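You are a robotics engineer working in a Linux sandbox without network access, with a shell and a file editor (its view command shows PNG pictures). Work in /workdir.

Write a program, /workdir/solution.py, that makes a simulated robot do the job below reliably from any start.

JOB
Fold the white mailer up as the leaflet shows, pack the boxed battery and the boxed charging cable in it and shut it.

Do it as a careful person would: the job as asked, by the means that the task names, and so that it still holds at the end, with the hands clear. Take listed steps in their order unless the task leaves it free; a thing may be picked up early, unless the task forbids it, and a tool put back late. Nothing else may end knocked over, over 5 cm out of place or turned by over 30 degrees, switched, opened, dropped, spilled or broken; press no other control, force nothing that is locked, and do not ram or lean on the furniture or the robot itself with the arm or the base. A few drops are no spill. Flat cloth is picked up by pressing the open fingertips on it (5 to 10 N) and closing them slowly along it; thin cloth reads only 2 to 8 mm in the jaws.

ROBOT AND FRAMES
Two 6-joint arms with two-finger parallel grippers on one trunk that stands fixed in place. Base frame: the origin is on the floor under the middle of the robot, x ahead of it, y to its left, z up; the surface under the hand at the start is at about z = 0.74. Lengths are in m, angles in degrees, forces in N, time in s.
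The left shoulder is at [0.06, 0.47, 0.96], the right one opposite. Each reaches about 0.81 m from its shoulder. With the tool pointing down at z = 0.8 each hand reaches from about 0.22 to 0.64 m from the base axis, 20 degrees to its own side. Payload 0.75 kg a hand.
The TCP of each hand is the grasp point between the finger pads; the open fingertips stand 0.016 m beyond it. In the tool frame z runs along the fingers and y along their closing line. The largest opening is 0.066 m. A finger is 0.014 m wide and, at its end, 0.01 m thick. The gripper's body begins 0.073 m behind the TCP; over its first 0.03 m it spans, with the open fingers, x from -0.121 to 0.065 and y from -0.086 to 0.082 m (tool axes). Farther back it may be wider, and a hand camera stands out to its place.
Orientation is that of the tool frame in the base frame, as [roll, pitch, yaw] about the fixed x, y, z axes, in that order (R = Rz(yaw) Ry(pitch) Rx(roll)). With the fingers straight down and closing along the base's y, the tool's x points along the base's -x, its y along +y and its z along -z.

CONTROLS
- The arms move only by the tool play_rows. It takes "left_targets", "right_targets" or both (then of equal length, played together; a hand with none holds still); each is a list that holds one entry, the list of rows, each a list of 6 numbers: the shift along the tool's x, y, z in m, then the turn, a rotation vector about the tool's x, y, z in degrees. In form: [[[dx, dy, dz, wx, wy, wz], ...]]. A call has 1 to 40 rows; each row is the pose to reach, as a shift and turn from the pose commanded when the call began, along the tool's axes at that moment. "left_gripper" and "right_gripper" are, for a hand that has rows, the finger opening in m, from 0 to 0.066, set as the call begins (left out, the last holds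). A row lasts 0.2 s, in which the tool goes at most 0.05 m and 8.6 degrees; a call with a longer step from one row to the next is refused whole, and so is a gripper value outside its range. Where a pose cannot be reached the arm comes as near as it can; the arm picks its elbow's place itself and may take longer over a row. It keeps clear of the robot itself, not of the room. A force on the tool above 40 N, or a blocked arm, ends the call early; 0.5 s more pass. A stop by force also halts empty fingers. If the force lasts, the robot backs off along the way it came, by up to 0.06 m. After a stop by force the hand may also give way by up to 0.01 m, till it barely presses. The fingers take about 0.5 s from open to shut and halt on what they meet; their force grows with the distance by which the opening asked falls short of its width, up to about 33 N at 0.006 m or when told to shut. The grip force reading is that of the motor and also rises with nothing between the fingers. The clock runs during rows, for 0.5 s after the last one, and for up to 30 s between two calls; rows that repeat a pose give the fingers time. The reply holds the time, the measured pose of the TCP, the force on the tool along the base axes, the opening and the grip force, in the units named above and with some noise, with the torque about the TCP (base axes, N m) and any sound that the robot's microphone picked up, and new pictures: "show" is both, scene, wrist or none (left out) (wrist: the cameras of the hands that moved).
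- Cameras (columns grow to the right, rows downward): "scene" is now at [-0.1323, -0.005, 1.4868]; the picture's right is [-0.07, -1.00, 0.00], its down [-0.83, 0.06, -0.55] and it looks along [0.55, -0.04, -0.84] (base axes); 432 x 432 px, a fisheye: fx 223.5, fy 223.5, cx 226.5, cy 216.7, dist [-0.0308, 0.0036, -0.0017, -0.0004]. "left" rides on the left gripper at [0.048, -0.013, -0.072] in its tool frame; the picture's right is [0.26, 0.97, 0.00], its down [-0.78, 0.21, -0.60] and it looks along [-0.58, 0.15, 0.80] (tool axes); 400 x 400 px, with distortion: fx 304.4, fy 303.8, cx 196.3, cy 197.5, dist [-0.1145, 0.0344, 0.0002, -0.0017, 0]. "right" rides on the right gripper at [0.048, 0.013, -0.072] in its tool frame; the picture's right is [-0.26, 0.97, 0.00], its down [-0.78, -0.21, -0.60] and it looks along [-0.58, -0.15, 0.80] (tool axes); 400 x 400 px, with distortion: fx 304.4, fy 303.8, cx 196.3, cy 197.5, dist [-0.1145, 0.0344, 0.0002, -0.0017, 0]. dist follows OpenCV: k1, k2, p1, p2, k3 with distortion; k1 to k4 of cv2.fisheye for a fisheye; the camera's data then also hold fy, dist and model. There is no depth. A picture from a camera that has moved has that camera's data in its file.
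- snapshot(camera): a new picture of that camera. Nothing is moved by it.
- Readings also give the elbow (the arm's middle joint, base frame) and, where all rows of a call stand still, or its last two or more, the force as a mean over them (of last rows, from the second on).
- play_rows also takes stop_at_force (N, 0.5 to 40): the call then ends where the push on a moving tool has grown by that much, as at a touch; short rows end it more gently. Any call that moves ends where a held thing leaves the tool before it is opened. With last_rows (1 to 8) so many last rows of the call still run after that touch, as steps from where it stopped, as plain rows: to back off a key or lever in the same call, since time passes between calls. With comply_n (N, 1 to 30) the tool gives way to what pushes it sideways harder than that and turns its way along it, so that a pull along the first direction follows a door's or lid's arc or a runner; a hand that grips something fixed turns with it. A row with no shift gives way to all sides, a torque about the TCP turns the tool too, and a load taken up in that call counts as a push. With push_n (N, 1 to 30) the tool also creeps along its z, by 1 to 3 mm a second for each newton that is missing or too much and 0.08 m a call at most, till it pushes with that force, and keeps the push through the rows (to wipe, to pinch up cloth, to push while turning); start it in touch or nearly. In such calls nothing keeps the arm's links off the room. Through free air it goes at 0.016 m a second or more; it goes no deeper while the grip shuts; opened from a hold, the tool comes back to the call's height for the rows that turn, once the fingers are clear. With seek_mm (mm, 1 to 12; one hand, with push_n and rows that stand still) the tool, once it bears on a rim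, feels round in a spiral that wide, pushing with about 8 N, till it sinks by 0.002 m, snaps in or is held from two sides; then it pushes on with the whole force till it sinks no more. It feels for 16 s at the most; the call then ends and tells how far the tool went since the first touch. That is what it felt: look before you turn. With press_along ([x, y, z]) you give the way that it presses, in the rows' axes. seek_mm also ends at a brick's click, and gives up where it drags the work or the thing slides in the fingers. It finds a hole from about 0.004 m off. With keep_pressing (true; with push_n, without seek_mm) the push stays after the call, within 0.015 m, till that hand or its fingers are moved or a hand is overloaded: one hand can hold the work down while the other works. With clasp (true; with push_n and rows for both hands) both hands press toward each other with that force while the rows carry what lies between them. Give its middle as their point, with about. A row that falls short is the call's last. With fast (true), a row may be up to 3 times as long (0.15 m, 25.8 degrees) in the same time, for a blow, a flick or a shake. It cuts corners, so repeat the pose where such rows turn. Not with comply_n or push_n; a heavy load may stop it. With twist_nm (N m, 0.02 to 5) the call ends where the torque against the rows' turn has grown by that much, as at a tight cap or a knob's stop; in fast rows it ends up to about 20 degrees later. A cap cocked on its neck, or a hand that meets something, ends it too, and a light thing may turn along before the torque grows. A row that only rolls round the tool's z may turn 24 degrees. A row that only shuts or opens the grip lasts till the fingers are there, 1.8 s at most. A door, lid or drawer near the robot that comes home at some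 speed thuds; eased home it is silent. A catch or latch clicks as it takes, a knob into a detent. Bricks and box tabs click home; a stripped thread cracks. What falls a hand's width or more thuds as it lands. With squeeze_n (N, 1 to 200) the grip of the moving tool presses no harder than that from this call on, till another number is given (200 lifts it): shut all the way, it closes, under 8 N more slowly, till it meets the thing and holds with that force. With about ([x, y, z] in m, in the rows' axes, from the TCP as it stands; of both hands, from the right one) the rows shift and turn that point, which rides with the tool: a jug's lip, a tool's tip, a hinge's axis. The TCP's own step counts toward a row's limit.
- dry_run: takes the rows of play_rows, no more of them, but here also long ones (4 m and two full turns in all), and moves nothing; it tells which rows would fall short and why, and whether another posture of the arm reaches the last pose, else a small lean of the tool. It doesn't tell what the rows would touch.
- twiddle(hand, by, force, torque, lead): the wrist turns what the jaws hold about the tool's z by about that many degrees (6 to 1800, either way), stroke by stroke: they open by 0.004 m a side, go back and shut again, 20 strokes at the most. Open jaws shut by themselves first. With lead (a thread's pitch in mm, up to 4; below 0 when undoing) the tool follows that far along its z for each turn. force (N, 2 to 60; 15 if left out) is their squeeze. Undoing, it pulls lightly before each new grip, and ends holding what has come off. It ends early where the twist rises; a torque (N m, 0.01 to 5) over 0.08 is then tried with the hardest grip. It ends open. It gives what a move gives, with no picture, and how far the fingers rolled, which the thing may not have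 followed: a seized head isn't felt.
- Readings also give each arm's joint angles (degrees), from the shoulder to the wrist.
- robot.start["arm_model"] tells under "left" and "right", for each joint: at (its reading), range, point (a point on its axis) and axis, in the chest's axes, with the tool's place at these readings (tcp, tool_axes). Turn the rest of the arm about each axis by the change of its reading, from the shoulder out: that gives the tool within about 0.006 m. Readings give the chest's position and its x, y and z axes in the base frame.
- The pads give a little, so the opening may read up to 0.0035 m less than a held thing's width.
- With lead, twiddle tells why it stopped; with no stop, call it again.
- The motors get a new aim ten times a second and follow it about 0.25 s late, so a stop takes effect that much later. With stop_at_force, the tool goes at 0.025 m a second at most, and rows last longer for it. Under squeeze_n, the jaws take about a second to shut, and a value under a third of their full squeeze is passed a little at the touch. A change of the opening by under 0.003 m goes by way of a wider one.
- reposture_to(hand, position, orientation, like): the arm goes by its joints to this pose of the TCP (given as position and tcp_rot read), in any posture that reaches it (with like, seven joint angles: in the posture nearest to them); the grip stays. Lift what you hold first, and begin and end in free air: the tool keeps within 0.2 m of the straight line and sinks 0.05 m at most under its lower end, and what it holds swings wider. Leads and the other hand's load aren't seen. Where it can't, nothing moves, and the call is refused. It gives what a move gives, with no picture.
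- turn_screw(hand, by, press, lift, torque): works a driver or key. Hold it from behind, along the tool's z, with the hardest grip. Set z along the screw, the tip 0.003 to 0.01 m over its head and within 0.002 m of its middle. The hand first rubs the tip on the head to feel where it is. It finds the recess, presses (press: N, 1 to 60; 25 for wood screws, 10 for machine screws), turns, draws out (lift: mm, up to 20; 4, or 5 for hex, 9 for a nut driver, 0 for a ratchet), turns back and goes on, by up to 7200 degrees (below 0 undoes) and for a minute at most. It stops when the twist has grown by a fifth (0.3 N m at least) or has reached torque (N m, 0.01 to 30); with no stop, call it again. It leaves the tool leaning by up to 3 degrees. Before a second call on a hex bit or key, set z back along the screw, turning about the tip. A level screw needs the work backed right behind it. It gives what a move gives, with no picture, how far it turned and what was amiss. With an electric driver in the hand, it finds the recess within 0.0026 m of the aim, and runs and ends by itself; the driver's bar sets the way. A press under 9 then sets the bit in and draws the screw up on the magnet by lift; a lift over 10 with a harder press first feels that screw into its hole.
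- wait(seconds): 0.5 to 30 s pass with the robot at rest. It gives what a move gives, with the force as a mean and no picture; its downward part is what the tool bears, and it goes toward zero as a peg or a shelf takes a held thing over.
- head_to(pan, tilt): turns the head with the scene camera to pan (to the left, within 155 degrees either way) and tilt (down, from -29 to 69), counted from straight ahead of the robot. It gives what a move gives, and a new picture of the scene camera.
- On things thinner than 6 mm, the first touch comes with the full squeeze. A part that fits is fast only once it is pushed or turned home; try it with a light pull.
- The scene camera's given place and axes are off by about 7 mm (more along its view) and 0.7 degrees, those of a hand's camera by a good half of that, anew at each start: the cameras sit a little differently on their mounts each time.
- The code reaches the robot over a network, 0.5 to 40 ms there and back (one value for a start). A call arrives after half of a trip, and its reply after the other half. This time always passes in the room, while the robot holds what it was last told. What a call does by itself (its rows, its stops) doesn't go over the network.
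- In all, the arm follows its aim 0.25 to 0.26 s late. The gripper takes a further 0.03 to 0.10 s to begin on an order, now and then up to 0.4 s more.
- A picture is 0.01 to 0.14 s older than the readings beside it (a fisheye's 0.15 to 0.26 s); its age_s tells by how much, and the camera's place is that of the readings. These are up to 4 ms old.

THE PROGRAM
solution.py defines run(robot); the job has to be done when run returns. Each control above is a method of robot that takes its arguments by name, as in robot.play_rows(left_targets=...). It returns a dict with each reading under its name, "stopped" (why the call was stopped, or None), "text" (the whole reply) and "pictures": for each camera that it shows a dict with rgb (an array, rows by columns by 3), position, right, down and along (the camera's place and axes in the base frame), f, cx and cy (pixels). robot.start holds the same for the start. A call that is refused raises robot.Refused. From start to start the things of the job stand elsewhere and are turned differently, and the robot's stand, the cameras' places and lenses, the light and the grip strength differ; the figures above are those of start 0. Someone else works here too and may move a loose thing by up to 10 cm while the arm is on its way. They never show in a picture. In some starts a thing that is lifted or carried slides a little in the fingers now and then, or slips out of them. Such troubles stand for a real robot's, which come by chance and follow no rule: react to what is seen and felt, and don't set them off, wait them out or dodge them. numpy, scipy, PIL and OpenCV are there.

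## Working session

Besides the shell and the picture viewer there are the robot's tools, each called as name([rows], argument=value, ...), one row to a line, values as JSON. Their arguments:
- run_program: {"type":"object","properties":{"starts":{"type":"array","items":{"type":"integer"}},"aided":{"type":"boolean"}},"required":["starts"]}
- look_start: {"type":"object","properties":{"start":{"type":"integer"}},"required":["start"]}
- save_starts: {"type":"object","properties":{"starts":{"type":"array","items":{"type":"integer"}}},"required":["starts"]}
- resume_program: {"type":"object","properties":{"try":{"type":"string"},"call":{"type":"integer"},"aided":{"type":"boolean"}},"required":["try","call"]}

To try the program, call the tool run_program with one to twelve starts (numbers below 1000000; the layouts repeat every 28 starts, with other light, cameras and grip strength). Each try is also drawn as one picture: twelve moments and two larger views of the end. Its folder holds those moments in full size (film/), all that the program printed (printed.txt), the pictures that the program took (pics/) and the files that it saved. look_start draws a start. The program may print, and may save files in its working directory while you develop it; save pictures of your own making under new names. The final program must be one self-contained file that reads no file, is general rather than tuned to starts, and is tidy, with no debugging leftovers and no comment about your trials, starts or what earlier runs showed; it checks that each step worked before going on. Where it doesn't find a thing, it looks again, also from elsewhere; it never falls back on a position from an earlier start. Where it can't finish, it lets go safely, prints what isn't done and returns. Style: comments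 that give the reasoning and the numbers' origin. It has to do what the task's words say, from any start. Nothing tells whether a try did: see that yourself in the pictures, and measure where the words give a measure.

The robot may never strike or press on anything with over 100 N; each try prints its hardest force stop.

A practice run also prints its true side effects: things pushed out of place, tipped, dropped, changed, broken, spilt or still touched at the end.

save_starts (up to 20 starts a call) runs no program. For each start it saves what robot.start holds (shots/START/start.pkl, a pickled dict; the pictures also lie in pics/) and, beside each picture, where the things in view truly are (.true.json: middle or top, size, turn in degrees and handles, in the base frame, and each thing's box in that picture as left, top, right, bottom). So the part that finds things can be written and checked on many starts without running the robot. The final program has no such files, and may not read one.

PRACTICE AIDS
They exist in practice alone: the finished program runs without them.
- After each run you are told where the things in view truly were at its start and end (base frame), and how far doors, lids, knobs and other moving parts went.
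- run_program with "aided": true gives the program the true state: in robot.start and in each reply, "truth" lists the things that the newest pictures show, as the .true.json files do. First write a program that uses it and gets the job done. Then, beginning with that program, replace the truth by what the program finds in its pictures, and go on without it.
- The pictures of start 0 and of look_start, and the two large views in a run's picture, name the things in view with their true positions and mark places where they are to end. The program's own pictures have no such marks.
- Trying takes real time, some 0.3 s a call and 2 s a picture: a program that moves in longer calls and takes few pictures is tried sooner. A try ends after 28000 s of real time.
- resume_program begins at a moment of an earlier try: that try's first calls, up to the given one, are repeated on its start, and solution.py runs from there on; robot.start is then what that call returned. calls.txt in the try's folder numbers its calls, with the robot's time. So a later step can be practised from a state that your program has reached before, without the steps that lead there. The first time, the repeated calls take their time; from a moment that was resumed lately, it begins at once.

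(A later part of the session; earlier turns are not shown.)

run_program(starts=[293416,132576,255205,816818,233054,243217,3835,10329,384900,395965,304918,306046], aided=false)

```text
start 293416: the program ran to its end; ended at 959 s after 368 calls; force stops 0; side effects: none; picture: runs/084_start293416/film.png
truly, at the start (base frame, m): white mailer middle [0.288, 0.027, 0.741], turned -111.0 degrees; boxed battery middle [0.321, -0.375, 0.748], turned -117.0 degrees; white mailer inside top [0.292, 0.026, 0.742], turned -111.0 degrees; boxed charging cable middle [0.51, 0.336, 0.749], turned -18.0 degrees; white mailer right back ear middle [0.322, -0.107, 0.741], turned to 0.0 degrees (shut 90.0, open 0.0); white mailer right lid wing middle [0.404, -0.13, 0.741], turned to 0.0 degrees (shut 90.0, open 0.0); white mailer back wall middle [0.365, -0.003, 0.741], turned to -0.0 degrees (shut 90.0, open 0.0); white mailer right outer wall middle [0.244, -0.085, 0.741], turned to -0.0 degrees (shut 90.0, open 0.0); white mailer lid middle [0.44, -0.033, 0.741], turned to -0.0 degrees (shut 90.0, open 0.0); white mailer right inner wall middle [0.221, -0.142, 0.741], turned to 0.0 degrees (shut 90.0, open 0.0); white mailer left outer wall middle [0.332, 0.139, 0.741], turned to -0.0 degrees (shut 90.0, open 0.0); white mailer left wall top middle [0.343, 0.168, 0.741], turned to 0.0 degrees (shut 90.0, open 0.0); white mailer left inner wall middle [0.355, 0.196, 0.741], turned to 0.0 degrees (shut 90.0, open 0.0); white mailer left front ear middle [0.254, 0.161, 0.741], turned to -0.0 degrees (shut 90.0, open 0.0); white mailer left back ear middle [0.404, 0.101, 0.741], turned to 0.0 degrees (shut 90.0, open 0.0); white mailer tuck flap middle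 [0.513, -0.062, 0.741], turned to -0.0 degrees (shut 90.0, open 0.0)
truly, at the end (base frame, m): white mailer middle [0.334, 0.001, 0.741], turned -89.0 degrees; boxed battery middle [0.337, -0.039, 0.75], turned 90.0 degrees; white mailer inside top [0.338, 0.001, 0.742], turned -89.0 degrees; boxed charging cable middle [0.336, -0.022, 0.767], turned 91.0 degrees; replacement screen middle [0.305, -0.483, 0.754], turned -90.0 degrees; purple phone middle [0.305, -0.575, 0.757], turned -90.0 degrees; pressure plate middle [0.465, -0.483, 0.757], turned -90.0 degrees; folded blue t-shirt middle [0.405, 0.596, 0.769], turned -89.0 degrees; phone board middle [0.385, -0.575, 0.746], turned -90.0 degrees; folded blue t-shirt middle [0.411, 0.588, 0.749], turned -91.0 degrees; foam pad middle [0.465, -0.575, 0.755], turned -90.0 degrees; bed pad middle [0.305, -0.667, 0.755], turned -90.0 degrees; white mailer left wall top middle [0.332, 0.09, 0.799], turned to 89.5 degrees (shut 90.0, open 0.0); white mailer right wall top middle [0.336, -0.087, 0.799], turned to 89.7 degrees (shut 90.0, open 0.0); end stop middle [0.43, -0.669, 0.76], turned -90.0 degrees; white mailer left outer wall middle [0.332, 0.092, 0.77], turned to 89.5 degrees (shut 90.0, open 0.0)
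truly, parts that move: white mailer right back ear turns from 90 (shut) to 0 (open) degrees: 0 at the start, -20.4 to 148.2 on the way, 89.4 at the end; white mailer right lid wing turns from 90 (shut) to 0 (open) degrees: 0 at the start, 0 to 161 on the way, 94.3 at the end; white mailer back wall turns from 90 (shut) to 0 (open) degrees: -0 at the start, -0.1 to 101.4 on the way, 85.9 at the end; white mailer right outer wall turns from 90 (shut) to 0 (open) degrees: -0 at the start, -3.6 to 90.5 on the way, 89.5 at the end; white mailer lid turns from 90 (shut) to 0 (open) degrees: -0 at the start, -2.2 to 94 on the way, 94 at the end; white mailer right inner wall turns from 90 (shut) to 0 (open) degrees: 0 at the start, 0 to 104.1 on the way, 89.5 at the end; white mailer left outer wall turns from 90 (shut) to 0 (open) degrees: -0 at the start, -0.1 to 90.5 on the way, 89.5 at the end; white mailer left wall top turns from 90 (shut) to 0 (open) degrees: 0 at the start, -0.2 to 103.3 on the way, 89.5 at the end
The mailer is folded, packed and shut.

start 132576: the program ran to its end; ended at 987 s after 390 calls; force stops 0; side effects: none; picture: runs/084_start132576/film.png
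truly, at the start (base frame, m): white mailer middle [0.348, 0.028, 0.741], turned -78.0 degrees; boxed battery middle [0.385, -0.245, 0.748], turned -154.0 degrees; white mailer inside top [0.352, 0.029, 0.742], turned -78.0 degrees; boxed charging cable middle [0.332, 0.37, 0.749], turned 33.0 degrees; white mailer right wall top middle [0.381, -0.12, 0.741], turned to 0.0 degrees (shut 90.0, open 0.0); white mailer right outer wall middle [0.374, -0.089, 0.741], turned to -0.0 degrees (shut 90.0, open 0.0); white mailer right front ear middle [0.294, -0.099, 0.741], turned to -0.0 degrees (shut 90.0, open 0.0); white mailer right inner wall middle [0.388, -0.15, 0.741], turned to 0.0 degrees (shut 90.0, open 0.0); white mailer right back ear middle [0.452, -0.064, 0.741], turned to 0.0 degrees (shut 90.0, open 0.0); white mailer front wall middle [0.268, 0.01, 0.741], turned to 0.0 degrees (shut 90.0, open 0.0); white mailer back wall middle [0.429, 0.046, 0.741], turned to -0.0 degrees (shut 90.0, open 0.0); white mailer left lid wing middle [0.487, 0.165, 0.741], turned to 0.0 degrees (shut 90.0, open 0.0); white mailer left back ear middle [0.403, 0.154, 0.741], turned to 0.0 degrees (shut 90.0, open 0.0); white mailer left inner wall middle [0.309, 0.206, 0.741], turned to 0.0 degrees (shut 90.0, open 0.0); white mailer right lid wing middle [0.532, -0.038, 0.741], turned to 0.0 degrees (shut 90.0, open 0.0); white mailer left outer wall middle [0.323, 0.145, 0.741], turned to -0.0 degrees (shut 90.0, open 0.0)
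truly, at the end (base frame, m): white mailer middle [0.336, 0.0, 0.741], turned -84.0 degrees; boxed battery middle [0.345, -0.04, 0.75], turned 96.0 degrees; white mailer inside top [0.34, 0.001, 0.742], turned -84.0 degrees; boxed charging cable middle [0.344, -0.022, 0.767], turned -84.0 degrees; replacement screen middle [0.305, -0.433, 0.754], turned -90.0 degrees; purple phone middle [0.305, -0.525, 0.757], turned -90.0 degrees; pressure plate middle [0.465, -0.433, 0.757], turned -90.0 degrees; phone board middle [0.385, -0.525, 0.746], turned -90.0 degrees; foam pad middle [0.465, -0.525, 0.755], turned -90.0 degrees; bed pad middle [0.305, -0.617, 0.755], turned -90.0 degrees; folded blue t-shirt middle [0.405, 0.646, 0.769], turned -89.0 degrees; end stop middle [0.43, -0.619, 0.76], turned -90.0 degrees; folded blue t-shirt middle [0.411, 0.638, 0.749], turned -91.0 degrees; white mailer right wall top middle [0.346, -0.088, 0.799], turned to 90.0 degrees (shut 90.0, open 0.0); white mailer left wall top middle [0.327, 0.089, 0.799], turned to 88.4 degrees (shut 90.0, open 0.0); end stop middle [0.498, -0.619, 0.76], turned -90.0 degrees
truly, parts that move: white mailer right wall top turns from 90 (shut) to 0 (open) degrees: 0 at the start, -0.6 to 102.6 on the way, 90 at the end; white mailer right outer wall turns from 90 (shut) to 0 (open) degrees: -0 at the start, -3.4 to 90.5 on the way, 89.5 at the end; white mailer right front ear turns from 90 (shut) to 0 (open) degrees: -0 at the start, -22 to 149.9 on the way, 89.5 at the end; white mailer right inner wall turns from 90 (shut) to 0 (open) degrees: 0 at the start, 0 to 108.5 on the way, 89.2 at the end; white mailer right back ear turns from 90 (shut) to 0 (open) degrees: 0 at the start, -20.6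 to 151.3 on the way, 89.4 at the end; white mailer front wall turns from 90 (shut) to 0 (open) degrees: 0 at the start, 0 to 147.2 on the way, 89.5 at the end; white mailer back wall turns from 90 (shut) to 0 (open) degrees: -0 at the start, -0.1 to 101.7 on the way, 85.8 at the end; white mailer left lid wing turns from 90 (shut) to 0 (open) degrees: 0 at the start, 0 to 160.6 on the way, 93.9 at the end
The mailer is folded, packed and shut.

start 255205: the program ran to its end; ended at 949 s after 366 calls; force stops 0; side effects: none; picture: runs/084_start255205/film.png
truly, at the start (base frame, m): white mailer middle [0.335, 0.02, 0.741], turned -86.0 degrees; boxed battery middle [0.378, -0.295, 0.748], turned -40.0 degrees; white mailer inside top [0.339, 0.02, 0.742], turned -86.0 degrees; boxed charging cable middle [0.254, 0.341, 0.749], turned 105.0 degrees; white mailer right outer wall middle [0.343, -0.1, 0.741], turned to -0.0 degrees (shut 90.0, open 0.0); white mailer right wall top middle [0.345, -0.131, 0.741], turned to 0.0 degrees (shut 90.0, open 0.0); white mailer right inner wall middle [0.347, -0.162, 0.741], turned to 0.0 degrees (shut 90.0, open 0.0); white mailer right front ear middle [0.262, -0.097, 0.741], turned to -0.0 degrees (shut 90.0, open 0.0); white mailer right back ear middle [0.423, -0.087, 0.741], turned to 0.0 degrees (shut 90.0, open 0.0); white mailer front wall middle [0.253, 0.015, 0.741], turned to 0.0 degrees (shut 90.0, open 0.0); white mailer back wall middle [0.418, 0.025, 0.741], turned to -0.0 degrees (shut 90.0, open 0.0); white mailer right lid wing middle [0.507, -0.074, 0.741], turned to 0.0 degrees (shut 90.0, open 0.0); white mailer left inner wall middle [0.324, 0.202, 0.741], turned to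 0.0 degrees (shut 90.0, open 0.0); white mailer lid middle [0.499, 0.03, 0.741], turned to -0.0 degrees (shut 90.0, open 0.0); white mailer left wall top middle [0.326, 0.171, 0.741], turned to 0.0 degrees (shut 90.0, open 0.0); white mailer left outer wall middle [0.328, 0.14, 0.741], turned to -0.0 degrees (shut 90.0, open 0.0)
truly, at the end (base frame, m): white mailer middle [0.335, -0.002, 0.741], turned -87.0 degrees; boxed battery middle [0.338, -0.044, 0.75], turned 95.0 degrees; white mailer inside top [0.339, -0.002, 0.742], turned -87.0 degrees; boxed charging cable middle [0.334, 0.027, 0.751], turned -87.0 degrees; replacement screen middle [0.305, -0.483, 0.754], turned -90.0 degrees; purple phone middle [0.305, -0.575, 0.757], turned -90.0 degrees; pressure plate middle [0.465, -0.483, 0.757], turned -90.0 degrees; phone board middle [0.385, -0.575, 0.746], turned -90.0 degrees; folded blue t-shirt middle [0.405, 0.596, 0.769], turned -89.0 degrees; folded blue t-shirt middle [0.411, 0.588, 0.749], turned -91.0 degrees; foam pad middle [0.465, -0.575, 0.755], turned -90.0 degrees; bed pad middle [0.305, -0.667, 0.755], turned -90.0 degrees; white mailer left wall top middle [0.331, 0.086, 0.799], turned to 89.8 degrees (shut 90.0, open 0.0); white mailer right wall top middle [0.339, -0.091, 0.799], turned to 88.8 degrees (shut 90.0, open 0.0); end stop middle [0.43, -0.669, 0.76], turned -90.0 degrees; white mailer left outer wall middle [0.331, 0.088, 0.77], turned to 89.5 degrees (shut 90.0, open 0.0)
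truly, parts that move: white mailer right outer wall turns from 90 (shut) to 0 (open) degrees: -0 at the start, -3.3 to 90.5 on the way, 89.5 at the end; white mailer right wall top turns from 90 (shut) to 0 (open) degrees: 0 at the start, -0.9 to 103.2 on the way, 88.8 at the end; white mailer right inner wall turns from 90 (shut) to 0 (open) degrees: 0 at the start, 0 to 107.9 on the way, 90.5 at the end; white mailer right front ear turns from 90 (shut) to 0 (open) degrees: -0 at the start, -26.6 to 149.8 on the way, 89.5 at the end; white mailer right back ear turns from 90 (shut) to 0 (open) degrees: 0 at the start, -22.7 to 148.1 on the way, 89.4 at the end; white mailer front wall turns from 90 (shut) to 0 (open) degrees: 0 at the start, 0 to 148.8 on the way, 89.8 at the end; white mailer back wall turns from 90 (shut) to 0 (open) degrees: -0 at the start, -0.1 to 102.8 on the way, 87.1 at the end; white mailer right lid wing turns from 90 (shut) to 0 (open) degrees: 0 at the start, 0 to 162.2 on the way, 95 at the end
The mailer is folded, packed and shut.

start 816818: the program ran to its end; ended at 997 s after 404 calls; force stops 0; side effects: none; picture: runs/084_start816818/film.png
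truly, at the start (base frame, m): white mailer middle [0.365, 0.01, 0.741], turned -100.0 degrees; boxed battery middle [0.45, -0.31, 0.748], turned -30.0 degrees; white mailer inside top [0.369, 0.009, 0.742], turned -100.0 degrees; boxed charging cable middle [0.344, 0.289, 0.749], turned 66.0 degrees; white mailer right inner wall middle [0.335, -0.17, 0.741], turned to 0.0 degrees (shut 90.0, open 0.0); white mailer right wall top middle [0.34, -0.139, 0.741], turned to 0.0 degrees (shut 90.0, open 0.0); white mailer right outer wall middle [0.345, -0.108, 0.741], turned to -0.0 degrees (shut 90.0, open 0.0); white mailer right back ear middle [0.427, -0.114, 0.741], turned to 0.0 degrees (shut 90.0, open 0.0); white mailer right front ear middle [0.267, -0.087, 0.741], turned to -0.0 degrees (shut 90.0, open 0.0); white mailer right lid wing middle [0.511, -0.12, 0.741], turned to 0.0 degrees (shut 90.0, open 0.0); white mailer back wall middle [0.447, -0.004, 0.741], turned to -0.0 degrees (shut 90.0, open 0.0); white mailer left front ear middle [0.304, 0.134, 0.741], turned to -0.0 degrees (shut 90.0, open 0.0); white mailer left outer wall middle [0.385, 0.128, 0.741], turned to -0.0 degrees (shut 90.0, open 0.0); white mailer left wall top middle [0.391, 0.159, 0.741], turned to 0.0 degrees (shut 90.0, open 0.0); white mailer front wall middle [0.284, 0.024, 0.741], turned to 0.0 degrees (shut 90.0, open 0.0); white mailer left inner wall middle [0.396, 0.189, 0.741], turned to 0.0 degrees (shut 90.0, open 0.0)
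truly, at the end (base frame, m): white mailer middle [0.348, 0.0, 0.741], turned -91.0 degrees; boxed battery middle [0.352, -0.04, 0.75], turned 91.0 degrees; white mailer inside top [0.352, 0.0, 0.742], turned -91.0 degrees; boxed charging cable middle [0.353, 0.029, 0.751], turned -90.0 degrees; replacement screen middle [0.355, -0.483, 0.754], turned -90.0 degrees; purple phone middle [0.355, -0.575, 0.757], turned -90.0 degrees; phone board middle [0.435, -0.575, 0.746], turned -90.0 degrees; pressure plate middle [0.515, -0.483, 0.757], turned -90.0 degrees; folded blue t-shirt middle [0.455, 0.596, 0.769], turned -89.0 degrees; folded blue t-shirt middle [0.461, 0.588, 0.749], turned -91.0 degrees; bed pad middle [0.355, -0.667, 0.755], turned -90.0 degrees; foam pad middle [0.515, -0.575, 0.755], turned -90.0 degrees; white mailer left wall top middle [0.349, 0.089, 0.799], turned to 91.0 degrees (shut 90.0, open 0.0); white mailer right wall top middle [0.347, -0.088, 0.799], turned to 88.7 degrees (shut 90.0, open 0.0); white mailer left outer wall middle [0.349, 0.091, 0.77], turned to 89.5 degrees (shut 90.0, open 0.0); white mailer left inner wall middle [0.349, 0.086, 0.77], turned to 88.2 degrees (shut 90.0, open 0.0)
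truly, parts that move: white mailer right inner wall turns from 90 (shut) to 0 (open) degrees: 0 at the start, 0 to 108.6 on the way, 90.5 at the end; white mailer right wall top turns from 90 (shut) to 0 (open) degrees: 0 at the start, -1 to 102.9 on the way, 88.7 at the end; white mailer right outer wall turns from 90 (shut) to 0 (open) degrees: -0 at the start, -3.3 to 90.5 on the way, 89.5 at the end; white mailer right back ear turns from 90 (shut) to 0 (open) degrees: 0 at the start, -19.7 to 149.9 on the way, 89.4 at the end; white mailer right front ear turns from 90 (shut) to 0 (open) degrees: -0 at the start, -25.1 to 147.8 on the way, 89.5 at the end; white mailer right lid wing turns from 90 (shut) to 0 (open) degrees: 0 at the start, 0 to 158.5 on the way, 92.7 at the end; white mailer back wall turns from 90 (shut) to 0 (open) degrees: -0 at the start, -0.1 to 101 on the way, 85.8 at the end; white mailer left front ear turns from 90 (shut) to 0 (open) degrees: -0 at the start, -25.1 to 148.6 on the way, 89.5 at the end
The mailer is folded, packed and shut.

start 233054: the program ran to its end; ended at 986 s after 384 calls; force stops 0; side effects: none; picture: runs/084_start233054/film.png
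truly, at the start (base frame, m): white mailer middle [0.405, -0.083, 0.741], turned -123.0 degrees; boxed battery middle [0.5, -0.357, 0.748], turned 164.0 degrees; white mailer inside top [0.408, -0.085, 0.742], turned -123.0 degrees; boxed charging cable middle [0.536, 0.292, 0.749], turned 81.0 degrees; white mailer right lid wing middle [0.487, -0.26, 0.741], turned to 0.0 degrees (shut 90.0, open 0.0); white mailer right back ear middle [0.412, -0.221, 0.741], turned to 0.0 degrees (shut 90.0, open 0.0); white mailer lid middle [0.542, -0.172, 0.741], turned to -0.0 degrees (shut 90.0, open 0.0); white mailer tuck flap middle [0.608, -0.214, 0.741], turned to -0.0 degrees (shut 90.0, open 0.0); pressure plate middle [0.515, -0.533, 0.757], turned -90.0 degrees; white mailer left front ear middle [0.397, 0.055, 0.741], turned to -0.0 degrees (shut 90.0, open 0.0); white mailer right inner wall middle [0.306, -0.236, 0.741], turned to 0.0 degrees (shut 90.0, open 0.0); white mailer right outer wall middle [0.34, -0.184, 0.741], turned to -0.0 degrees (shut 90.0, open 0.0); white mailer back wall middle [0.474, -0.128, 0.741], turned to -0.0 degrees (shut 90.0, open 0.0); white mailer front wall middle [0.336, -0.038, 0.741], turned to 0.0 degrees (shut 90.0, open 0.0); replacement screen middle [0.355, -0.533, 0.754], turned -90.0 degrees; white mailer left outer wall middle [0.47, 0.018, 0.741], turned to -0.0 degrees (shut 90.0, open 0.0)
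truly, at the end (base frame, m): white mailer middle [0.334, -0.005, 0.741], turned -87.0 degrees; boxed battery middle [0.338, -0.047, 0.75], turned -86.0 degrees; white mailer inside top [0.338, -0.005, 0.742], turned -87.0 degrees; boxed charging cable middle [0.336, 0.022, 0.751], turned 93.0 degrees; replacement screen middle [0.355, -0.533, 0.754], turned -90.0 degrees; folded blue t-shirt middle [0.455, 0.546, 0.769], turned -89.0 degrees; folded blue t-shirt middle [0.461, 0.538, 0.749], turned -91.0 degrees; purple phone middle [0.355, -0.625, 0.757], turned -90.0 degrees; pressure plate middle [0.515, -0.533, 0.757], turned -90.0 degrees; phone board middle [0.435, -0.625, 0.746], turned -90.0 degrees; white mailer right wall top middle [0.339, -0.094, 0.799], turned to 90.2 degrees (shut 90.0, open 0.0); white mailer left wall top middle [0.33, 0.083, 0.799], turned to 90.0 degrees (shut 90.0, open 0.0); white mailer right inner wall middle [0.339, -0.091, 0.771], turned to 89.1 degrees (shut 90.0, open 0.0); white mailer right lid wing middle [0.342, -0.086, 0.777], turned to 93.5 degrees (shut 90.0, open 0.0); white mailer left outer wall middle [0.33, 0.086, 0.77], turned to 89.5 degrees (shut 90.0, open 0.0); white mailer right back ear middle [0.371, -0.092, 0.77], turned to 89.4 degrees (shut 90.0, open 0.0)
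truly, parts that move: white mailer right lid wing turns from 90 (shut) to 0 (open) degrees: 0 at the start, 0 to 159.9 on the way, 93.5 at the end; white mailer right back ear turns from 90 (shut) to 0 (open) degrees: 0 at the start, -19.6 to 148.4 on the way, 89.4 at the end; white mailer lid turns from 90 (shut) to 0 (open) degrees: -0 at the start, -2.2 to 94.2 on the way, 94.2 at the end; white mailer tuck flap turns from 90 (shut) to 0 (open) degrees: -0 at the start, -0.5 to 107.7 on the way, 84.9 at the end; white mailer left front ear turns from 90 (shut) to 0 (open) degrees: -0 at the start, -23 to 151.6 on the way, 89.5 at the end; white mailer right inner wall turns from 90 (shut) to 0 (open) degrees: 0 at the start, 0 to 107.4 on the way, 89.1 at the end; white mailer right outer wall turns from 90 (shut) to 0 (open) degrees: -0 at the start, -3.2 to 90.5 on the way, 89.5 at the end; white mailer back wall turns from 90 (shut) to 0 (open) degrees: -0 at the start, -0.1 to 101.6 on the way, 85.8 at the end
The mailer is folded, packed and shut.

start 243217: the program ran to its end; ended at 1017 s after 402 calls; force stops 0; side effects: none; picture: runs/084_start243217/film.png
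truly, at the start (base frame, m): white mailer middle [0.35, 0.007, 0.741], turned -124.0 degrees; boxed battery middle [0.399, -0.312, 0.748], turned 23.0 degrees; white mailer inside top [0.353, 0.005, 0.742], turned -124.0 degrees; boxed charging cable middle [0.253, 0.338, 0.749], turned -25.0 degrees; white mailer right back ear middle [0.354, -0.131, 0.741], turned to 0.0 degrees (shut 90.0, open 0.0); white mailer right outer wall middle [0.283, -0.092, 0.741], turned to -0.0 degrees (shut 90.0, open 0.0); white mailer right wall top middle [0.265, -0.118, 0.741], turned to 0.0 degrees (shut 90.0, open 0.0); white mailer right inner wall middle [0.248, -0.144, 0.741], turned to 0.0 degrees (shut 90.0, open 0.0); white mailer back wall middle [0.418, -0.039, 0.741], turned to -0.0 degrees (shut 90.0, open 0.0); white mailer right lid wing middle [0.429, -0.171, 0.741], turned to 0.0 degrees (shut 90.0, open 0.0); white mailer right front ear middle [0.22, -0.041, 0.741], turned to -0.0 degrees (shut 90.0, open 0.0); white mailer lid middle [0.486, -0.084, 0.741], turned to -0.0 degrees (shut 90.0, open 0.0); white mailer front wall middle [0.281, 0.053, 0.741], turned to 0.0 degrees (shut 90.0, open 0.0); white mailer left front ear middle [0.345, 0.145, 0.741], turned to -0.0 degrees (shut 90.0, open 0.0); white mailer left outer wall middle [0.416, 0.107, 0.741], turned to -0.0 degrees (shut 90.0, open 0.0); white mailer left back ear middle [0.479, 0.055, 0.741], turned to 0.0 degrees (shut 90.0, open 0.0)
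truly, at the end (base frame, m): white mailer middle [0.339, 0.003, 0.741], turned -90.0 degrees; boxed battery middle [0.343, -0.037, 0.75], turned -90.0 degrees; white mailer inside top [0.343, 0.003, 0.742], turned -90.0 degrees; boxed charging cable middle [0.344, -0.021, 0.767], turned 90.0 degrees; replacement screen middle [0.305, -0.483, 0.754], turned -90.0 degrees; purple phone middle [0.305, -0.575, 0.757], turned -90.0 degrees; pressure plate middle [0.465, -0.483, 0.757], turned -90.0 degrees; folded blue t-shirt middle [0.405, 0.596, 0.769], turned -89.0 degrees; phone board middle [0.385, -0.575, 0.746], turned -90.0 degrees; folded blue t-shirt middle [0.411, 0.588, 0.749], turned -91.0 degrees; foam pad middle [0.465, -0.575, 0.755], turned -90.0 degrees; bed pad middle [0.305, -0.667, 0.755], turned -90.0 degrees; white mailer left wall top middle [0.34, 0.092, 0.799], turned to 90.5 degrees (shut 90.0, open 0.0); white mailer right wall top middle [0.339, -0.086, 0.799], turned to 90.2 degrees (shut 90.0, open 0.0); end stop middle [0.43, -0.669, 0.76], turned -90.0 degrees; white mailer left outer wall middle [0.34, 0.094, 0.77], turned to 89.5 degrees (shut 90.0, open 0.0)
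truly, parts that move: white mailer right back ear turns from 90 (shut) to 0 (open) degrees: 0 at the start, -19.4 to 146.1 on the way, 89.4 at the end; white mailer right outer wall turns from 90 (shut) to 0 (open) degrees: -0 at the start, -3.9 to 90.5 on the way, 89.5 at the end; white mailer right wall top turns from 90 (shut) to 0 (open) degrees: 0 at the start, -0.8 to 103 on the way, 90.2 at the end; white mailer right inner wall turns from 90 (shut) to 0 (open) degrees: 0 at the start, 0 to 107.7 on the way, 89.1 at the end; white mailer back wall turns from 90 (shut) to 0 (open) degrees: -0 at the start, -0.1 to 101.9 on the way, 85.9 at the end; white mailer right lid wing turns from 90 (shut) to 0 (open) degrees: 0 at the start, 0 to 156.8 on the way, 91.8 at the end; white mailer right front ear turns from 90 (shut) to 0 (open) degrees: -0 at the start, -22 to 150.9 on the way, 89.5 at the end; white mailer lid turns from 90 (shut) to 0 (open) degrees: -0 at the start, -1.5 to 93.8 on the way, 93.8 at the end
The mailer is folded, packed and shut.

start 3835: the program ran to its end; ended at 1081 s after 456 calls; force stops 0; side effects: none; picture: runs/084_start3835/film.png
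truly, at the start (base frame, m): white mailer middle [0.291, -0.075, 0.741], turned -104.0 degrees; boxed battery middle [0.419, -0.438, 0.748], turned -130.0 degrees; white mailer inside top [0.295, -0.075, 0.742], turned -104.0 degrees; boxed charging cable middle [0.36, 0.237, 0.749], turned 159.0 degrees; white mailer left wall top middle [0.326, 0.072, 0.741], turned to 0.0 degrees (shut 90.0, open 0.0); white mailer left outer wall middle [0.319, 0.042, 0.741], turned to -0.0 degrees (shut 90.0, open 0.0); white mailer left inner wall middle [0.334, 0.102, 0.741], turned to 0.0 degrees (shut 90.0, open 0.0); white mailer left back ear middle [0.396, 0.015, 0.741], turned to 0.0 degrees (shut 90.0, open 0.0); white mailer left front ear middle [0.238, 0.053, 0.741], turned to -0.0 degrees (shut 90.0, open 0.0); white mailer left lid wing middle [0.476, -0.012, 0.741], turned to 0.0 degrees (shut 90.0, open 0.0); white mailer back wall middle [0.371, -0.094, 0.741], turned to -0.0 degrees (shut 90.0, open 0.0); white mailer front wall middle [0.211, -0.055, 0.741], turned to 0.0 degrees (shut 90.0, open 0.0); white mailer right back ear middle [0.343, -0.202, 0.741], turned to 0.0 degrees (shut 90.0, open 0.0); white mailer right lid wing middle [0.427, -0.215, 0.741], turned to 0.0 degrees (shut 90.0, open 0.0); white mailer lid middle [0.45, -0.113, 0.741], turned to -0.0 degrees (shut 90.0, open 0.0); white mailer right inner wall middle [0.248, -0.251, 0.741], turned to 0.0 degrees (shut 90.0, open 0.0)
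truly, at the end (base frame, m): white mailer middle [0.337, -0.005, 0.741], turned -89.0 degrees; boxed battery middle [0.339, -0.047, 0.75], turned 91.0 degrees; white mailer inside top [0.341, -0.005, 0.742], turned -89.0 degrees; boxed charging cable middle [0.337, 0.025, 0.751], turned -89.0 degrees; folded blue t-shirt middle [0.405, 0.496, 0.769], turned -89.0 degrees; folded blue t-shirt middle [0.411, 0.488, 0.749], turned -91.0 degrees; replacement screen middle [0.305, -0.583, 0.754], turned -90.0 degrees; pressure plate middle [0.465, -0.583, 0.757], turned -90.0 degrees; purple phone middle [0.305, -0.675, 0.757], turned -90.0 degrees; white mailer right wall top middle [0.339, -0.094, 0.799], turned to 88.4 degrees (shut 90.0, open 0.0); white mailer left wall top middle [0.335, 0.084, 0.799], turned to 88.1 degrees (shut 90.0, open 0.0); phone board middle [0.385, -0.675, 0.746], turned -90.0 degrees; white mailer right inner wall middle [0.339, -0.091, 0.771], turned to 90.9 degrees (shut 90.0, open 0.0); white mailer right lid wing middle [0.343, -0.086, 0.777], turned to 93.9 degrees (shut 90.0, open 0.0); white mailer right back ear middle [0.371, -0.093, 0.77], turned to 89.4 degrees (shut 90.0, open 0.0); white mailer left outer wall middle [0.335, 0.086, 0.77], turned to 89.5 degrees (shut 90.0, open 0.0)
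truly, parts that move: white mailer left wall top turns from 90 (shut) to 0 (open) degrees: 0 at the start, -0.2 to 103.1 on the way, 88.1 at the end; white mailer left outer wall turns from 90 (shut) to 0 (open) degrees: -0 at the start, -0 to 90.5 on the way, 89.5 at the end; white mailer left inner wall turns from 90 (shut) to 0 (open) degrees: 0 at the start, 0 to 108.7 on the way, 91.2 at the end; white mailer left back ear turns from 90 (shut) to 0 (open) degrees: 0 at the start, -71.8 to 147.5 on the way, 89.4 at the end; white mailer left front ear turns from 90 (shut) to 0 (open) degrees: -0 at the start, -22.7 to 148 on the way, 89.5 at the end; white mailer left lid wing turns from 90 (shut) to 0 (open) degrees: 0 at the start, 0 to 161.8 on the way, 94.7 at the end; white mailer back wall turns from 90 (shut) to 0 (open) degrees: -0 at the start, -0 to 100.8 on the way, 86.4 at the end; white mailer front wall turns from 90 (shut) to 0 (open) degrees: 0 at the start, 0 to 147.5 on the way, 89.4 at the end
Trying to lay it straight: the mailer is not to be seen.
Trying to lay it straight: the mailer is not to be seen.
The mailer is folded, packed and shut.

start 10329: the program ran to its end; ended at 1000 s after 400 calls; force stops 0; side effects: none; picture: runs/084_start10329/film.png
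truly, at the start (base frame, m): white mailer middle [0.344, 0.032, 0.741], turned -62.0 degrees; boxed battery middle [0.293, -0.271, 0.748], turned -18.0 degrees; white mailer inside top [0.347, 0.034, 0.742], turned -62.0 degrees; boxed charging cable middle [0.287, 0.382, 0.749], turned 111.0 degrees; white mailer right front ear middle [0.324, -0.104, 0.741], turned to -0.0 degrees (shut 90.0, open 0.0); white mailer right outer wall middle [0.4, -0.074, 0.741], turned to -0.0 degrees (shut 90.0, open 0.0); white mailer right wall top middle [0.414, -0.102, 0.741], turned to 0.0 degrees (shut 90.0, open 0.0); white mailer right inner wall middle [0.429, -0.129, 0.741], turned to 0.0 degrees (shut 90.0, open 0.0); white mailer front wall middle [0.271, -0.006, 0.741], turned to 0.0 degrees (shut 90.0, open 0.0); white mailer right back ear middle [0.467, -0.029, 0.741], turned to 0.0 degrees (shut 90.0, open 0.0); white mailer left back ear middle [0.363, 0.169, 0.741], turned to 0.0 degrees (shut 90.0, open 0.0); white mailer left lid wing middle [0.442, 0.201, 0.741], turned to 0.0 degrees (shut 90.0, open 0.0); white mailer left wall top middle [0.273, 0.166, 0.741], turned to 0.0 degrees (shut 90.0, open 0.0); white mailer left outer wall middle [0.288, 0.138, 0.741], turned to -0.0 degrees (shut 90.0, open 0.0); white mailer left inner wall middle [0.259, 0.193, 0.741], turned to 0.0 degrees (shut 90.0, open 0.0); white mailer back wall middle [0.417, 0.071, 0.741], turned to -0.0 degrees (shut 90.0, open 0.0)
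truly, at the end (base frame, m): white mailer middle [0.333, -0.005, 0.741], turned -84.0 degrees; boxed battery middle [0.341, -0.046, 0.75], turned 97.0 degrees; white mailer inside top [0.337, -0.004, 0.742], turned -84.0 degrees; boxed charging cable middle [0.339, -0.027, 0.767], turned -83.0 degrees; replacement screen middle [0.305, -0.433, 0.754], turned -90.0 degrees; purple phone middle [0.305, -0.525, 0.757], turned -90.0 degrees; phone board middle [0.385, -0.525, 0.746], turned -90.0 degrees; pressure plate middle [0.465, -0.433, 0.757], turned -90.0 degrees; foam pad middle [0.465, -0.525, 0.755], turned -90.0 degrees; bed pad middle [0.305, -0.617, 0.755], turned -90.0 degrees; folded blue t-shirt middle [0.405, 0.646, 0.769], turned -89.0 degrees; end stop middle [0.43, -0.619, 0.76], turned -90.0 degrees; folded blue t-shirt middle [0.411, 0.638, 0.749], turned -91.0 degrees; white mailer right wall top middle [0.342, -0.093, 0.799], turned to 88.4 degrees (shut 90.0, open 0.0); white mailer left wall top middle [0.323, 0.084, 0.799], turned to 89.6 degrees (shut 90.0, open 0.0); white mailer right inner wall middle [0.342, -0.09, 0.771], turned to 90.9 degrees (shut 90.0, open 0.0)
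truly, parts that move: white mailer right front ear turns from 90 (shut) to 0 (open) degrees: -0 at the start, -19.8 to 147.7 on the way, 89.5 at the end; white mailer right outer wall turns from 90 (shut) to 0 (open) degrees: -0 at the start, -3.5 to 90.5 on the way, 89.5 at the end; white mailer right wall top turns from 90 (shut) to 0 (open) degrees: 0 at the start, -0.7 to 102.7 on the way, 88.4 at the end; white mailer right inner wall turns from 90 (shut) to 0 (open) degrees: 0 at the start, 0 to 109.4 on the way, 90.9 at the end; white mailer front wall turns from 90 (shut) to 0 (open) degrees: 0 at the start, 0 to 146.5 on the way, 89.7 at the end; white mailer right back ear turns from 90 (shut) to 0 (open) degrees: 0 at the start, -19.6 to 148.1 on the way, 89.4 at the end; white mailer left back ear turns from 90 (shut) to 0 (open) degrees: 0 at the start, -72.2 to 145.8 on the way, 89.4 at the end; white mailer left lid wing turns from 90 (shut) to 0 (open) degrees: 0 at the start, 0 to 160.4 on the way, 93.9 at the end
The mailer is folded, packed and shut.

start 384900: the program ran to its end; ended at 971 s after 368 calls; force stops 0; side effects: none; picture: runs/084_start384900/film.png
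truly, at the start (base frame, m): white mailer middle [0.297, 0.068, 0.741], turned -91.0 degrees; boxed battery middle [0.538, -0.212, 0.748], turned 123.0 degrees; white mailer inside top [0.301, 0.068, 0.742], turned -91.0 degrees; boxed charging cable middle [0.521, 0.329, 0.749], turned 27.0 degrees; white mailer left lid wing middle [0.465, 0.168, 0.741], turned to 0.0 degrees (shut 90.0, open 0.0); white mailer left back ear middle [0.381, 0.178, 0.741], turned to 0.0 degrees (shut 90.0, open 0.0); white mailer left inner wall middle [0.302, 0.25, 0.741], turned to 0.0 degrees (shut 90.0, open 0.0); white mailer left outer wall middle [0.3, 0.188, 0.741], turned to -0.0 degrees (shut 90.0, open 0.0); white mailer lid middle [0.461, 0.064, 0.741], turned to -0.0 degrees (shut 90.0, open 0.0); white mailer back wall middle [0.38, 0.066, 0.741], turned to -0.0 degrees (shut 90.0, open 0.0); white mailer right outer wall middle [0.294, -0.052, 0.741], turned to -0.0 degrees (shut 90.0, open 0.0); white mailer right wall top middle [0.293, -0.083, 0.741], turned to 0.0 degrees (shut 90.0, open 0.0); white mailer right inner wall middle [0.292, -0.114, 0.741], turned to 0.0 degrees (shut 90.0, open 0.0); white mailer tuck flap middle [0.539, 0.062, 0.741], turned to -0.0 degrees (shut 90.0, open 0.0); white mailer right front ear middle [0.213, -0.042, 0.741], turned to -0.0 degrees (shut 90.0, open 0.0); white mailer right back ear middle [0.375, -0.046, 0.741], turned to 0.0 degrees (shut 90.0, open 0.0)
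truly, at the end (base frame, m): white mailer middle [0.343, 0.011, 0.741], turned -91.0 degrees; boxed battery middle [0.341, -0.03, 0.75], turned 85.0 degrees; white mailer inside top [0.347, 0.011, 0.742], turned -91.0 degrees; boxed charging cable middle [0.344, -0.01, 0.767], turned -91.0 degrees; replacement screen middle [0.305, -0.433, 0.754], turned -90.0 degrees; purple phone middle [0.305, -0.525, 0.757], turned -90.0 degrees; phone board middle [0.385, -0.525, 0.746], turned -90.0 degrees; pressure plate middle [0.465, -0.433, 0.757], turned -90.0 degrees; foam pad middle [0.465, -0.525, 0.755], turned -90.0 degrees; bed pad middle [0.305, -0.617, 0.755], turned -90.0 degrees; end stop middle [0.43, -0.619, 0.76], turned -90.0 degrees; folded blue t-shirt middle [0.405, 0.646, 0.769], turned -89.0 degrees; folded blue t-shirt middle [0.411, 0.638, 0.749], turned -91.0 degrees; white mailer left wall top middle [0.344, 0.1, 0.799], turned to 89.1 degrees (shut 90.0, open 0.0); end stop middle [0.498, -0.619, 0.76], turned -90.0 degrees; white mailer left outer wall middle [0.344, 0.102, 0.77], turned to 89.5 degrees (shut 90.0, open 0.0)
truly, parts that move: white mailer left lid wing turns from 90 (shut) to 0 (open) degrees: 0 at the start, 0 to 164.5 on the way, 96.4 at the end; white mailer left back ear turns from 90 (shut) to 0 (open) degrees: 0 at the start, -72.6 to 146.3 on the way, 89.4 at the end; white mailer left inner wall turns from 90 (shut) to 0 (open) degrees: 0 at the start, 0 to 108.8 on the way, 90.2 at the end; white mailer left outer wall turns from 90 (shut) to 0 (open) degrees: -0 at the start, -0.1 to 90.5 on the way, 89.5 at the end; white mailer lid turns from 90 (shut) to 0 (open) degrees: -0 at the start, -2.3 to 93.8 on the way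, 93.8 at the end; white mailer back wall turns from 90 (shut) to 0 (open) degrees: -0 at the start, -0.1 to 102.7 on the way, 85.7 at the end; white mailer right outer wall turns from 90 (shut) to 0 (open) degrees: -0 at the start, -3.6 to 90.5 on the way, 89.5 at the end; white mailer right wall top turns from 90 (shut) to 0 (open) degrees: 0 at the start, -0.8 to 100.7 on the way, 89.4 at the end
The mailer is folded, packed and shut.

start 395965: the program ran to its end; ended at 979 s after 377 calls; force stops 0; side effects: none; picture: runs/084_start395965/film.png
truly, at the start (base frame, m): white mailer middle [0.358, -0.087, 0.741], turned -90.0 degrees; boxed battery middle [0.325, -0.464, 0.748], turned 175.0 degrees; white mailer inside top [0.362, -0.087, 0.742], turned -90.0 degrees; boxed charging cable middle [0.469, 0.268, 0.749], turned -71.0 degrees; white mailer left inner wall middle [0.356, 0.095, 0.741], turned to 0.0 degrees (shut 90.0, open 0.0); white mailer left wall top middle [0.356, 0.064, 0.741], turned to 0.0 degrees (shut 90.0, open 0.0); white mailer left outer wall middle [0.357, 0.033, 0.741], turned to -0.0 degrees (shut 90.0, open 0.0); white mailer left front ear middle [0.276, 0.024, 0.741], turned to -0.0 degrees (shut 90.0, open 0.0); white mailer right wall top middle [0.359, -0.239, 0.741], turned to 0.0 degrees (shut 90.0, open 0.0); white mailer right inner wall middle [0.359, -0.269, 0.741], turned to 0.0 degrees (shut 90.0, open 0.0); white mailer right outer wall middle [0.359, -0.207, 0.741], turned to -0.0 degrees (shut 90.0, open 0.0); white mailer left back ear middle [0.438, 0.025, 0.741], turned to 0.0 degrees (shut 90.0, open 0.0); white mailer right front ear middle [0.278, -0.2, 0.741], turned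 to -0.0 degrees (shut 90.0, open 0.0); white mailer right back ear middle [0.439, -0.198, 0.741], turned to 0.0 degrees (shut 90.0, open 0.0); white mailer front wall middle [0.276, -0.088, 0.741], turned to 0.0 degrees (shut 90.0, open 0.0); white mailer left lid wing middle [0.522, 0.018, 0.741], turned to 0.0 degrees (shut 90.0, open 0.0)
truly, at the end (base frame, m): white mailer middle [0.342, -0.008, 0.741], turned -87.0 degrees; boxed battery middle [0.346, -0.049, 0.75], turned -88.0 degrees; white mailer inside top [0.346, -0.007, 0.742], turned -87.0 degrees; boxed charging cable middle [0.347, -0.032, 0.767], turned 94.0 degrees; folded blue t-shirt middle [0.455, 0.496, 0.769], turned -89.0 degrees; folded blue t-shirt middle [0.461, 0.488, 0.749], turned -91.0 degrees; replacement screen middle [0.355, -0.583, 0.754], turned -90.0 degrees; pressure plate middle [0.515, -0.583, 0.757], turned -90.0 degrees; white mailer right wall top middle [0.347, -0.096, 0.799], turned to 88.9 degrees (shut 90.0, open 0.0); purple phone middle [0.355, -0.675, 0.757], turned -90.0 degrees; white mailer left wall top middle [0.337, 0.081, 0.799], turned to 89.5 degrees (shut 90.0, open 0.0); white mailer right inner wall middle [0.347, -0.093, 0.771], turned to 90.4 degrees (shut 90.0, open 0.0); white mailer right lid wing middle [0.351, -0.089, 0.777], turned to 93.1 degrees (shut 90.0, open 0.0); white mailer right back ear middle [0.379, -0.094, 0.77], turned to 89.4 degrees (shut 90.0, open 0.0); phone board middle [0.435, -0.675, 0.746], turned -90.0 degrees; white mailer left outer wall middle [0.337, 0.083, 0.77], turned to 89.5 degrees (shut 90.0, open 0.0)
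truly, parts that move: white mailer left inner wall turns from 90 (shut) to 0 (open) degrees: 0 at the start, 0 to 110.2 on the way, 89.8 at the end; white mailer left wall top turns from 90 (shut) to 0 (open) degrees: 0 at the start, 0 to 103.2 on the way, 89.5 at the end; white mailer left outer wall turns from 90 (shut) to 0 (open) degrees: -0 at the start, -0 to 90.5 on the way, 89.5 at the end; white mailer left front ear turns from 90 (shut) to 0 (open) degrees: -0 at the start, -23.3 to 146.8 on the way, 89.5 at the end; white mailer right wall top turns from 90 (shut) to 0 (open) degrees: 0 at the start, -0.6 to 103 on the way, 88.9 at the end; white mailer right inner wall turns from 90 (shut) to 0 (open) degrees: 0 at the start, 0 to 101.7 on the way, 90.4 at the end; white mailer right outer wall turns from 90 (shut) to 0 (open) degrees: -0 at the start, -4.1 to 90.5 on the way, 89.5 at the end; white mailer left back ear turns from 90 (shut) to 0 (open) degrees: 0 at the start, -71.3 to 147 on the way, 89.4 at the end
The mailer is folded, packed and shut.

start 304918: the program ran to its end; ended at 972 s after 386 calls; force stops 0; side effects: none; picture: runs/084_start304918/film.png
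truly, at the start (base frame, m): white mailer middle [0.328, -0.045, 0.741], turned -116.0 degrees; boxed battery middle [0.373, -0.345, 0.748], turned -150.0 degrees; white mailer inside top [0.332, -0.047, 0.742], turned -116.0 degrees; boxed charging cable middle [0.256, 0.306, 0.749], turned -43.0 degrees; white mailer right lid wing middle [0.432, -0.211, 0.741], turned to 0.0 degrees (shut 90.0, open 0.0); white mailer right back ear middle [0.352, -0.181, 0.741], turned to 0.0 degrees (shut 90.0, open 0.0); white mailer left front ear middle [0.304, 0.091, 0.741], turned to -0.0 degrees (shut 90.0, open 0.0); white mailer front wall middle [0.254, -0.009, 0.741], turned to 0.0 degrees (shut 90.0, open 0.0); white mailer right inner wall middle [0.249, -0.209, 0.741], turned to 0.0 degrees (shut 90.0, open 0.0); white mailer left outer wall middle [0.38, 0.063, 0.741], turned to -0.0 degrees (shut 90.0, open 0.0); white mailer right outer wall middle [0.276, -0.153, 0.741], turned to -0.0 degrees (shut 90.0, open 0.0); white mailer left wall top middle [0.394, 0.091, 0.741], turned to 0.0 degrees (shut 90.0, open 0.0); white mailer left inner wall middle [0.407, 0.119, 0.741], turned to 0.0 degrees (shut 90.0, open 0.0); white mailer lid middle [0.476, -0.116, 0.741], turned to -0.0 degrees (shut 90.0, open 0.0); white mailer back wall middle [0.403, -0.081, 0.741], turned to -0.0 degrees (shut 90.0, open 0.0); white mailer tuck flap middle [0.546, -0.15, 0.741], turned to -0.0 degrees (shut 90.0, open 0.0)
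truly, at the end (base frame, m): white mailer middle [0.332, -0.005, 0.741], turned -87.0 degrees; boxed battery middle [0.334, -0.046, 0.75], turned 93.0 degrees; white mailer inside top [0.336, -0.004, 0.742], turned -87.0 degrees; boxed charging cable middle [0.336, -0.027, 0.767], turned 93.0 degrees; replacement screen middle [0.305, -0.483, 0.754], turned -90.0 degrees; purple phone middle [0.305, -0.575, 0.757], turned -90.0 degrees; pressure plate middle [0.465, -0.483, 0.757], turned -90.0 degrees; folded blue t-shirt middle [0.405, 0.596, 0.769], turned -89.0 degrees; phone board middle [0.385, -0.575, 0.746], turned -90.0 degrees; folded blue t-shirt middle [0.411, 0.588, 0.749], turned -91.0 degrees; foam pad middle [0.465, -0.575, 0.755], turned -90.0 degrees; bed pad middle [0.305, -0.667, 0.755], turned -90.0 degrees; white mailer right wall top middle [0.337, -0.093, 0.799], turned to 88.5 degrees (shut 90.0, open 0.0); white mailer left wall top middle [0.327, 0.084, 0.799], turned to 88.9 degrees (shut 90.0, open 0.0); end stop middle [0.43, -0.669, 0.76], turned -90.0 degrees; white mailer right inner wall middle [0.337, -0.09, 0.771], turned to 90.8 degrees (shut 90.0, open 0.0)
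truly, parts that move: white mailer right lid wing turns from 90 (shut) to 0 (open) degrees: 0 at the start, 0 to 159.4 on the way, 93.2 at the end; white mailer right back ear turns from 90 (shut) to 0 (open) degrees: 0 at the start, -19.2 to 146.5 on the way, 89.4 at the end; white mailer left front ear turns from 90 (shut) to 0 (open) degrees: -0 at the start, -25.9 to 149.1 on the way, 89.5 at the end; white mailer front wall turns from 90 (shut) to 0 (open) degrees: 0 at the start, 0 to 148.6 on the way, 89.9 at the end; white mailer right inner wall turns from 90 (shut) to 0 (open) degrees: 0 at the start, 0 to 108.8 on the way, 90.8 at the end; white mailer left outer wall turns from 90 (shut) to 0 (open) degrees: -0 at the start, -0.5 to 90.5 on the way, 89.5 at the end; white mailer right outer wall turns from 90 (shut) to 0 (open) degrees: -0 at the start, -4.2 to 90.5 on the way, 89.5 at the end; white mailer left wall top turns from 90 (shut) to 0 (open) degrees: 0 at the start, -0.1 to 102.4 on the way, 88.9 at the end
The mailer is folded, packed and shut.

start 306046: the program ran to its end; ended at 1009 s after 402 calls; force stops 0; side effects: none; picture: runs/084_start306046/film.png
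truly, at the start (base frame, m): white mailer middle [0.333, -0.018, 0.741], turned -74.0 degrees; boxed battery middle [0.557, -0.362, 0.748], turned 66.0 degrees; white mailer inside top [0.337, -0.017, 0.742], turned -74.0 degrees; boxed charging cable middle [0.316, 0.289, 0.749], turned 64.0 degrees; bed pad middle [0.355, -0.717, 0.755], turned -90.0 degrees; purple phone middle [0.355, -0.625, 0.757], turned -90.0 degrees; end stop middle [0.48, -0.719, 0.76], turned -90.0 degrees; white mailer left outer wall middle [0.301, 0.098, 0.741], turned to -0.0 degrees (shut 90.0, open 0.0); white mailer left back ear middle [0.381, 0.112, 0.741], turned to 0.0 degrees (shut 90.0, open 0.0); phone board middle [0.435, -0.625, 0.746], turned -90.0 degrees; white mailer left wall top middle [0.292, 0.128, 0.741], turned to 0.0 degrees (shut 90.0, open 0.0); white mailer left inner wall middle [0.284, 0.157, 0.741], turned to 0.0 degrees (shut 90.0, open 0.0); replacement screen middle [0.355, -0.533, 0.754], turned -90.0 degrees; white mailer back wall middle [0.413, 0.005, 0.741], turned to -0.0 degrees (shut 90.0, open 0.0); white mailer left front ear middle [0.225, 0.068, 0.741], turned to -0.0 degrees (shut 90.0, open 0.0); white mailer left lid wing middle [0.464, 0.127, 0.741], turned to 0.0 degrees (shut 90.0, open 0.0)
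truly, at the end (base frame, m): white mailer middle [0.358, -0.003, 0.741], turned -86.0 degrees; boxed battery middle [0.363, -0.044, 0.75], turned 95.0 degrees; white mailer inside top [0.362, -0.003, 0.742], turned -86.0 degrees; boxed charging cable middle [0.356, 0.028, 0.751], turned -86.0 degrees; replacement screen middle [0.355, -0.533, 0.754], turned -90.0 degrees; folded blue t-shirt middle [0.455, 0.546, 0.769], turned -89.0 degrees; folded blue t-shirt middle [0.461, 0.538, 0.749], turned -91.0 degrees; purple phone middle [0.355, -0.625, 0.757], turned -90.0 degrees; pressure plate middle [0.515, -0.533, 0.757], turned -90.0 degrees; phone board middle [0.435, -0.625, 0.746], turned -90.0 degrees; white mailer right wall top middle [0.364, -0.092, 0.799], turned to 89.4 degrees (shut 90.0, open 0.0); white mailer left wall top middle [0.352, 0.085, 0.799], turned to 90.0 degrees (shut 90.0, open 0.0); white mailer right lid wing middle [0.367, -0.085, 0.777], turned to 90.7 degrees (shut 90.0, open 0.0); white mailer right inner wall middle [0.364, -0.089, 0.771], turned to 89.9 degrees (shut 90.0, open 0.0); white mailer left outer wall middle [0.352, 0.088, 0.77], turned to 89.5 degrees (shut 90.0, open 0.0); foam pad middle [0.515, -0.625, 0.755], turned -90.0 degrees
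truly, parts that move: white mailer left outer wall turns from 90 (shut) to 0 (open) degrees: -0 at the start, -0 to 90.5 on the way, 89.5 at the end; white mailer left back ear turns from 90 (shut) to 0 (open) degrees: 0 at the start, -72.6 to 143.3 on the way, 89.4 at the end; white mailer left wall top turns from 90 (shut) to 0 (open) degrees: 0 at the start, 0 to 102.4 on the way, 90 at the end; white mailer left inner wall turns from 90 (shut) to 0 (open) degrees: 0 at the start, 0 to 105.9 on the way, 89.3 at the end; white mailer back wall turns from 90 (shut) to 0 (open) degrees: -0 at the start, -0.2 to 102.8 on the way, 86 at the end; white mailer left front ear turns from 90 (shut) to 0 (open) degrees: -0 at the start, -23.2 to 149.1 on the way, 89.5 at the end; white mailer left lid wing turns from 90 (shut) to 0 (open) degrees: 0 at the start, 0 to 159 on the way, 92.9 at the end; white mailer right inner wall turns from 90 (shut) to 0 (open) degrees: 0 at the start, 0 to 107.9 on the way, 89.9 at the end
The mailer is folded, packed and shut.
```

```bash
cd /workdir; cp solution.py solution_084.py; ls runs/084_start3835/pics | grep png | head -60 | tr '\n' ' '; sed -n 20,100p runs/084_start3835/calls.txt | tr '\n' ';'
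```

```text
000_left.png 000_right.png 000_scene.png 003_scene.png 004_scene.png 005_left.png 007_left.png 008_left.png 010_left.png 011_left.png 013_left.png 016_right.png 018_right.png 019_right.png 021_right.png 023_right.png 024_right.png 027_scene.png 028_scene.png 031_scene.png 032_scene.png 033_scene.png 034_scene.png 036_left.png 039_left.png 055_scene.png 061_scene.png 062_scene.png 063_scene.png 064_scene.png 065_scene.png 066_scene.png 067_scene.png 075_scene.png 076_scene.png 077_scene.png 078_scene.png 084_scene.png 085_scene.png 086_scene.png 087_scene.png 088_scene.png 089_scene.png 090_scene.png 098_scene.png 099_scene.png 100_scene.png 101_scene.png 104_scene.png 105_scene.png 106_scene.png 107_scene.png 115_scene.png 116_scene.png 117_scene.png 118_scene.png 119_scene.png 122_left.png 129_left.png 147_left.png 20 81.3 s snapshot;21 82.5 s play_rows;22 83.6 s play_rows;23 83.6 s snapshot;24 84.4 s snapshot;25 85.2 s snapshot;26 85.3 s snapshot;27 89.6 s play_rows;28 89.6 s snapshot;29 91.4 s play_rows;30 91.4 s snapshot;31 93.2 s play_rows;32 95.3 s play_rows;33 96.2 s play_rows;34 97.1 s play_rows;35 98.9 s play_rows;36 100.4 s play_rows;37 103.7 s play_rows;38 105.2 s play_rows;39 107.0 s play_rows;40 108.3 s play_rows;41 109.8 s play_rows;42 112.8 s play_rows;43 112.8 s snapshot;44 115.3 s play_rows;45 119.5 s play_rows;46 121.2 s play_rows;47 125.3 s play_rows;48 125.3 s snapshot;49 127.2 s head_to;50 127.2 s snapshot;51 128.4 s head_to;52 130.3 s head_to;53 130.3 s snapshot;54 131.6 s head_to;55 132.9 s reposture_to;56 134.9 s play_rows;57 135.6 s reposture_to;58 137.6 s play_rows;59 141.4 s play_rows;60 145.5 s play_rows;61 145.5 s snapshot;62 146.3 s snapshot;63 147.2 s snapshot;64 148.0 s snapshot;65 153.0 s play_rows;66 157.1 s play_rows;67 157.8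 s reposture_to;68 158.7 s play_rows;69 158.8 s snapshot;70 160.7 s head_to;71 160.7 s snapshot;72 162.0 s head_to;73 163.8 s head_to;74 163.9 s snapshot;75 165.1 s head_to;76 166.5 s reposture_to;77 168.4 s play_rows;78 169.2 s reposture_to;79 171.1 s play_rows;80 175.0 s play_rows;81 179.0 s play_rows;82 179.1 s snapshot;83 179.9 s snapshot;84 180.7 s snapshot;85 181.4 s snapshot;86 186.5 s play_rows;87 190.5 s play_rows;88 190.5 s snapshot;89 192.4 s head_to;90 192.4 s snapshot;91 193.7 s head_to;92 195.9 s play_rows;93 197.1 s play_rows;94 204.0 s play_rows;95 205.5 s play_rows;96 209.6 s play_rows;97 213.7 s play_rows;98 213.7 s snapshot;99 214.2 s snapshot;100 214.9 s snapshot;
```

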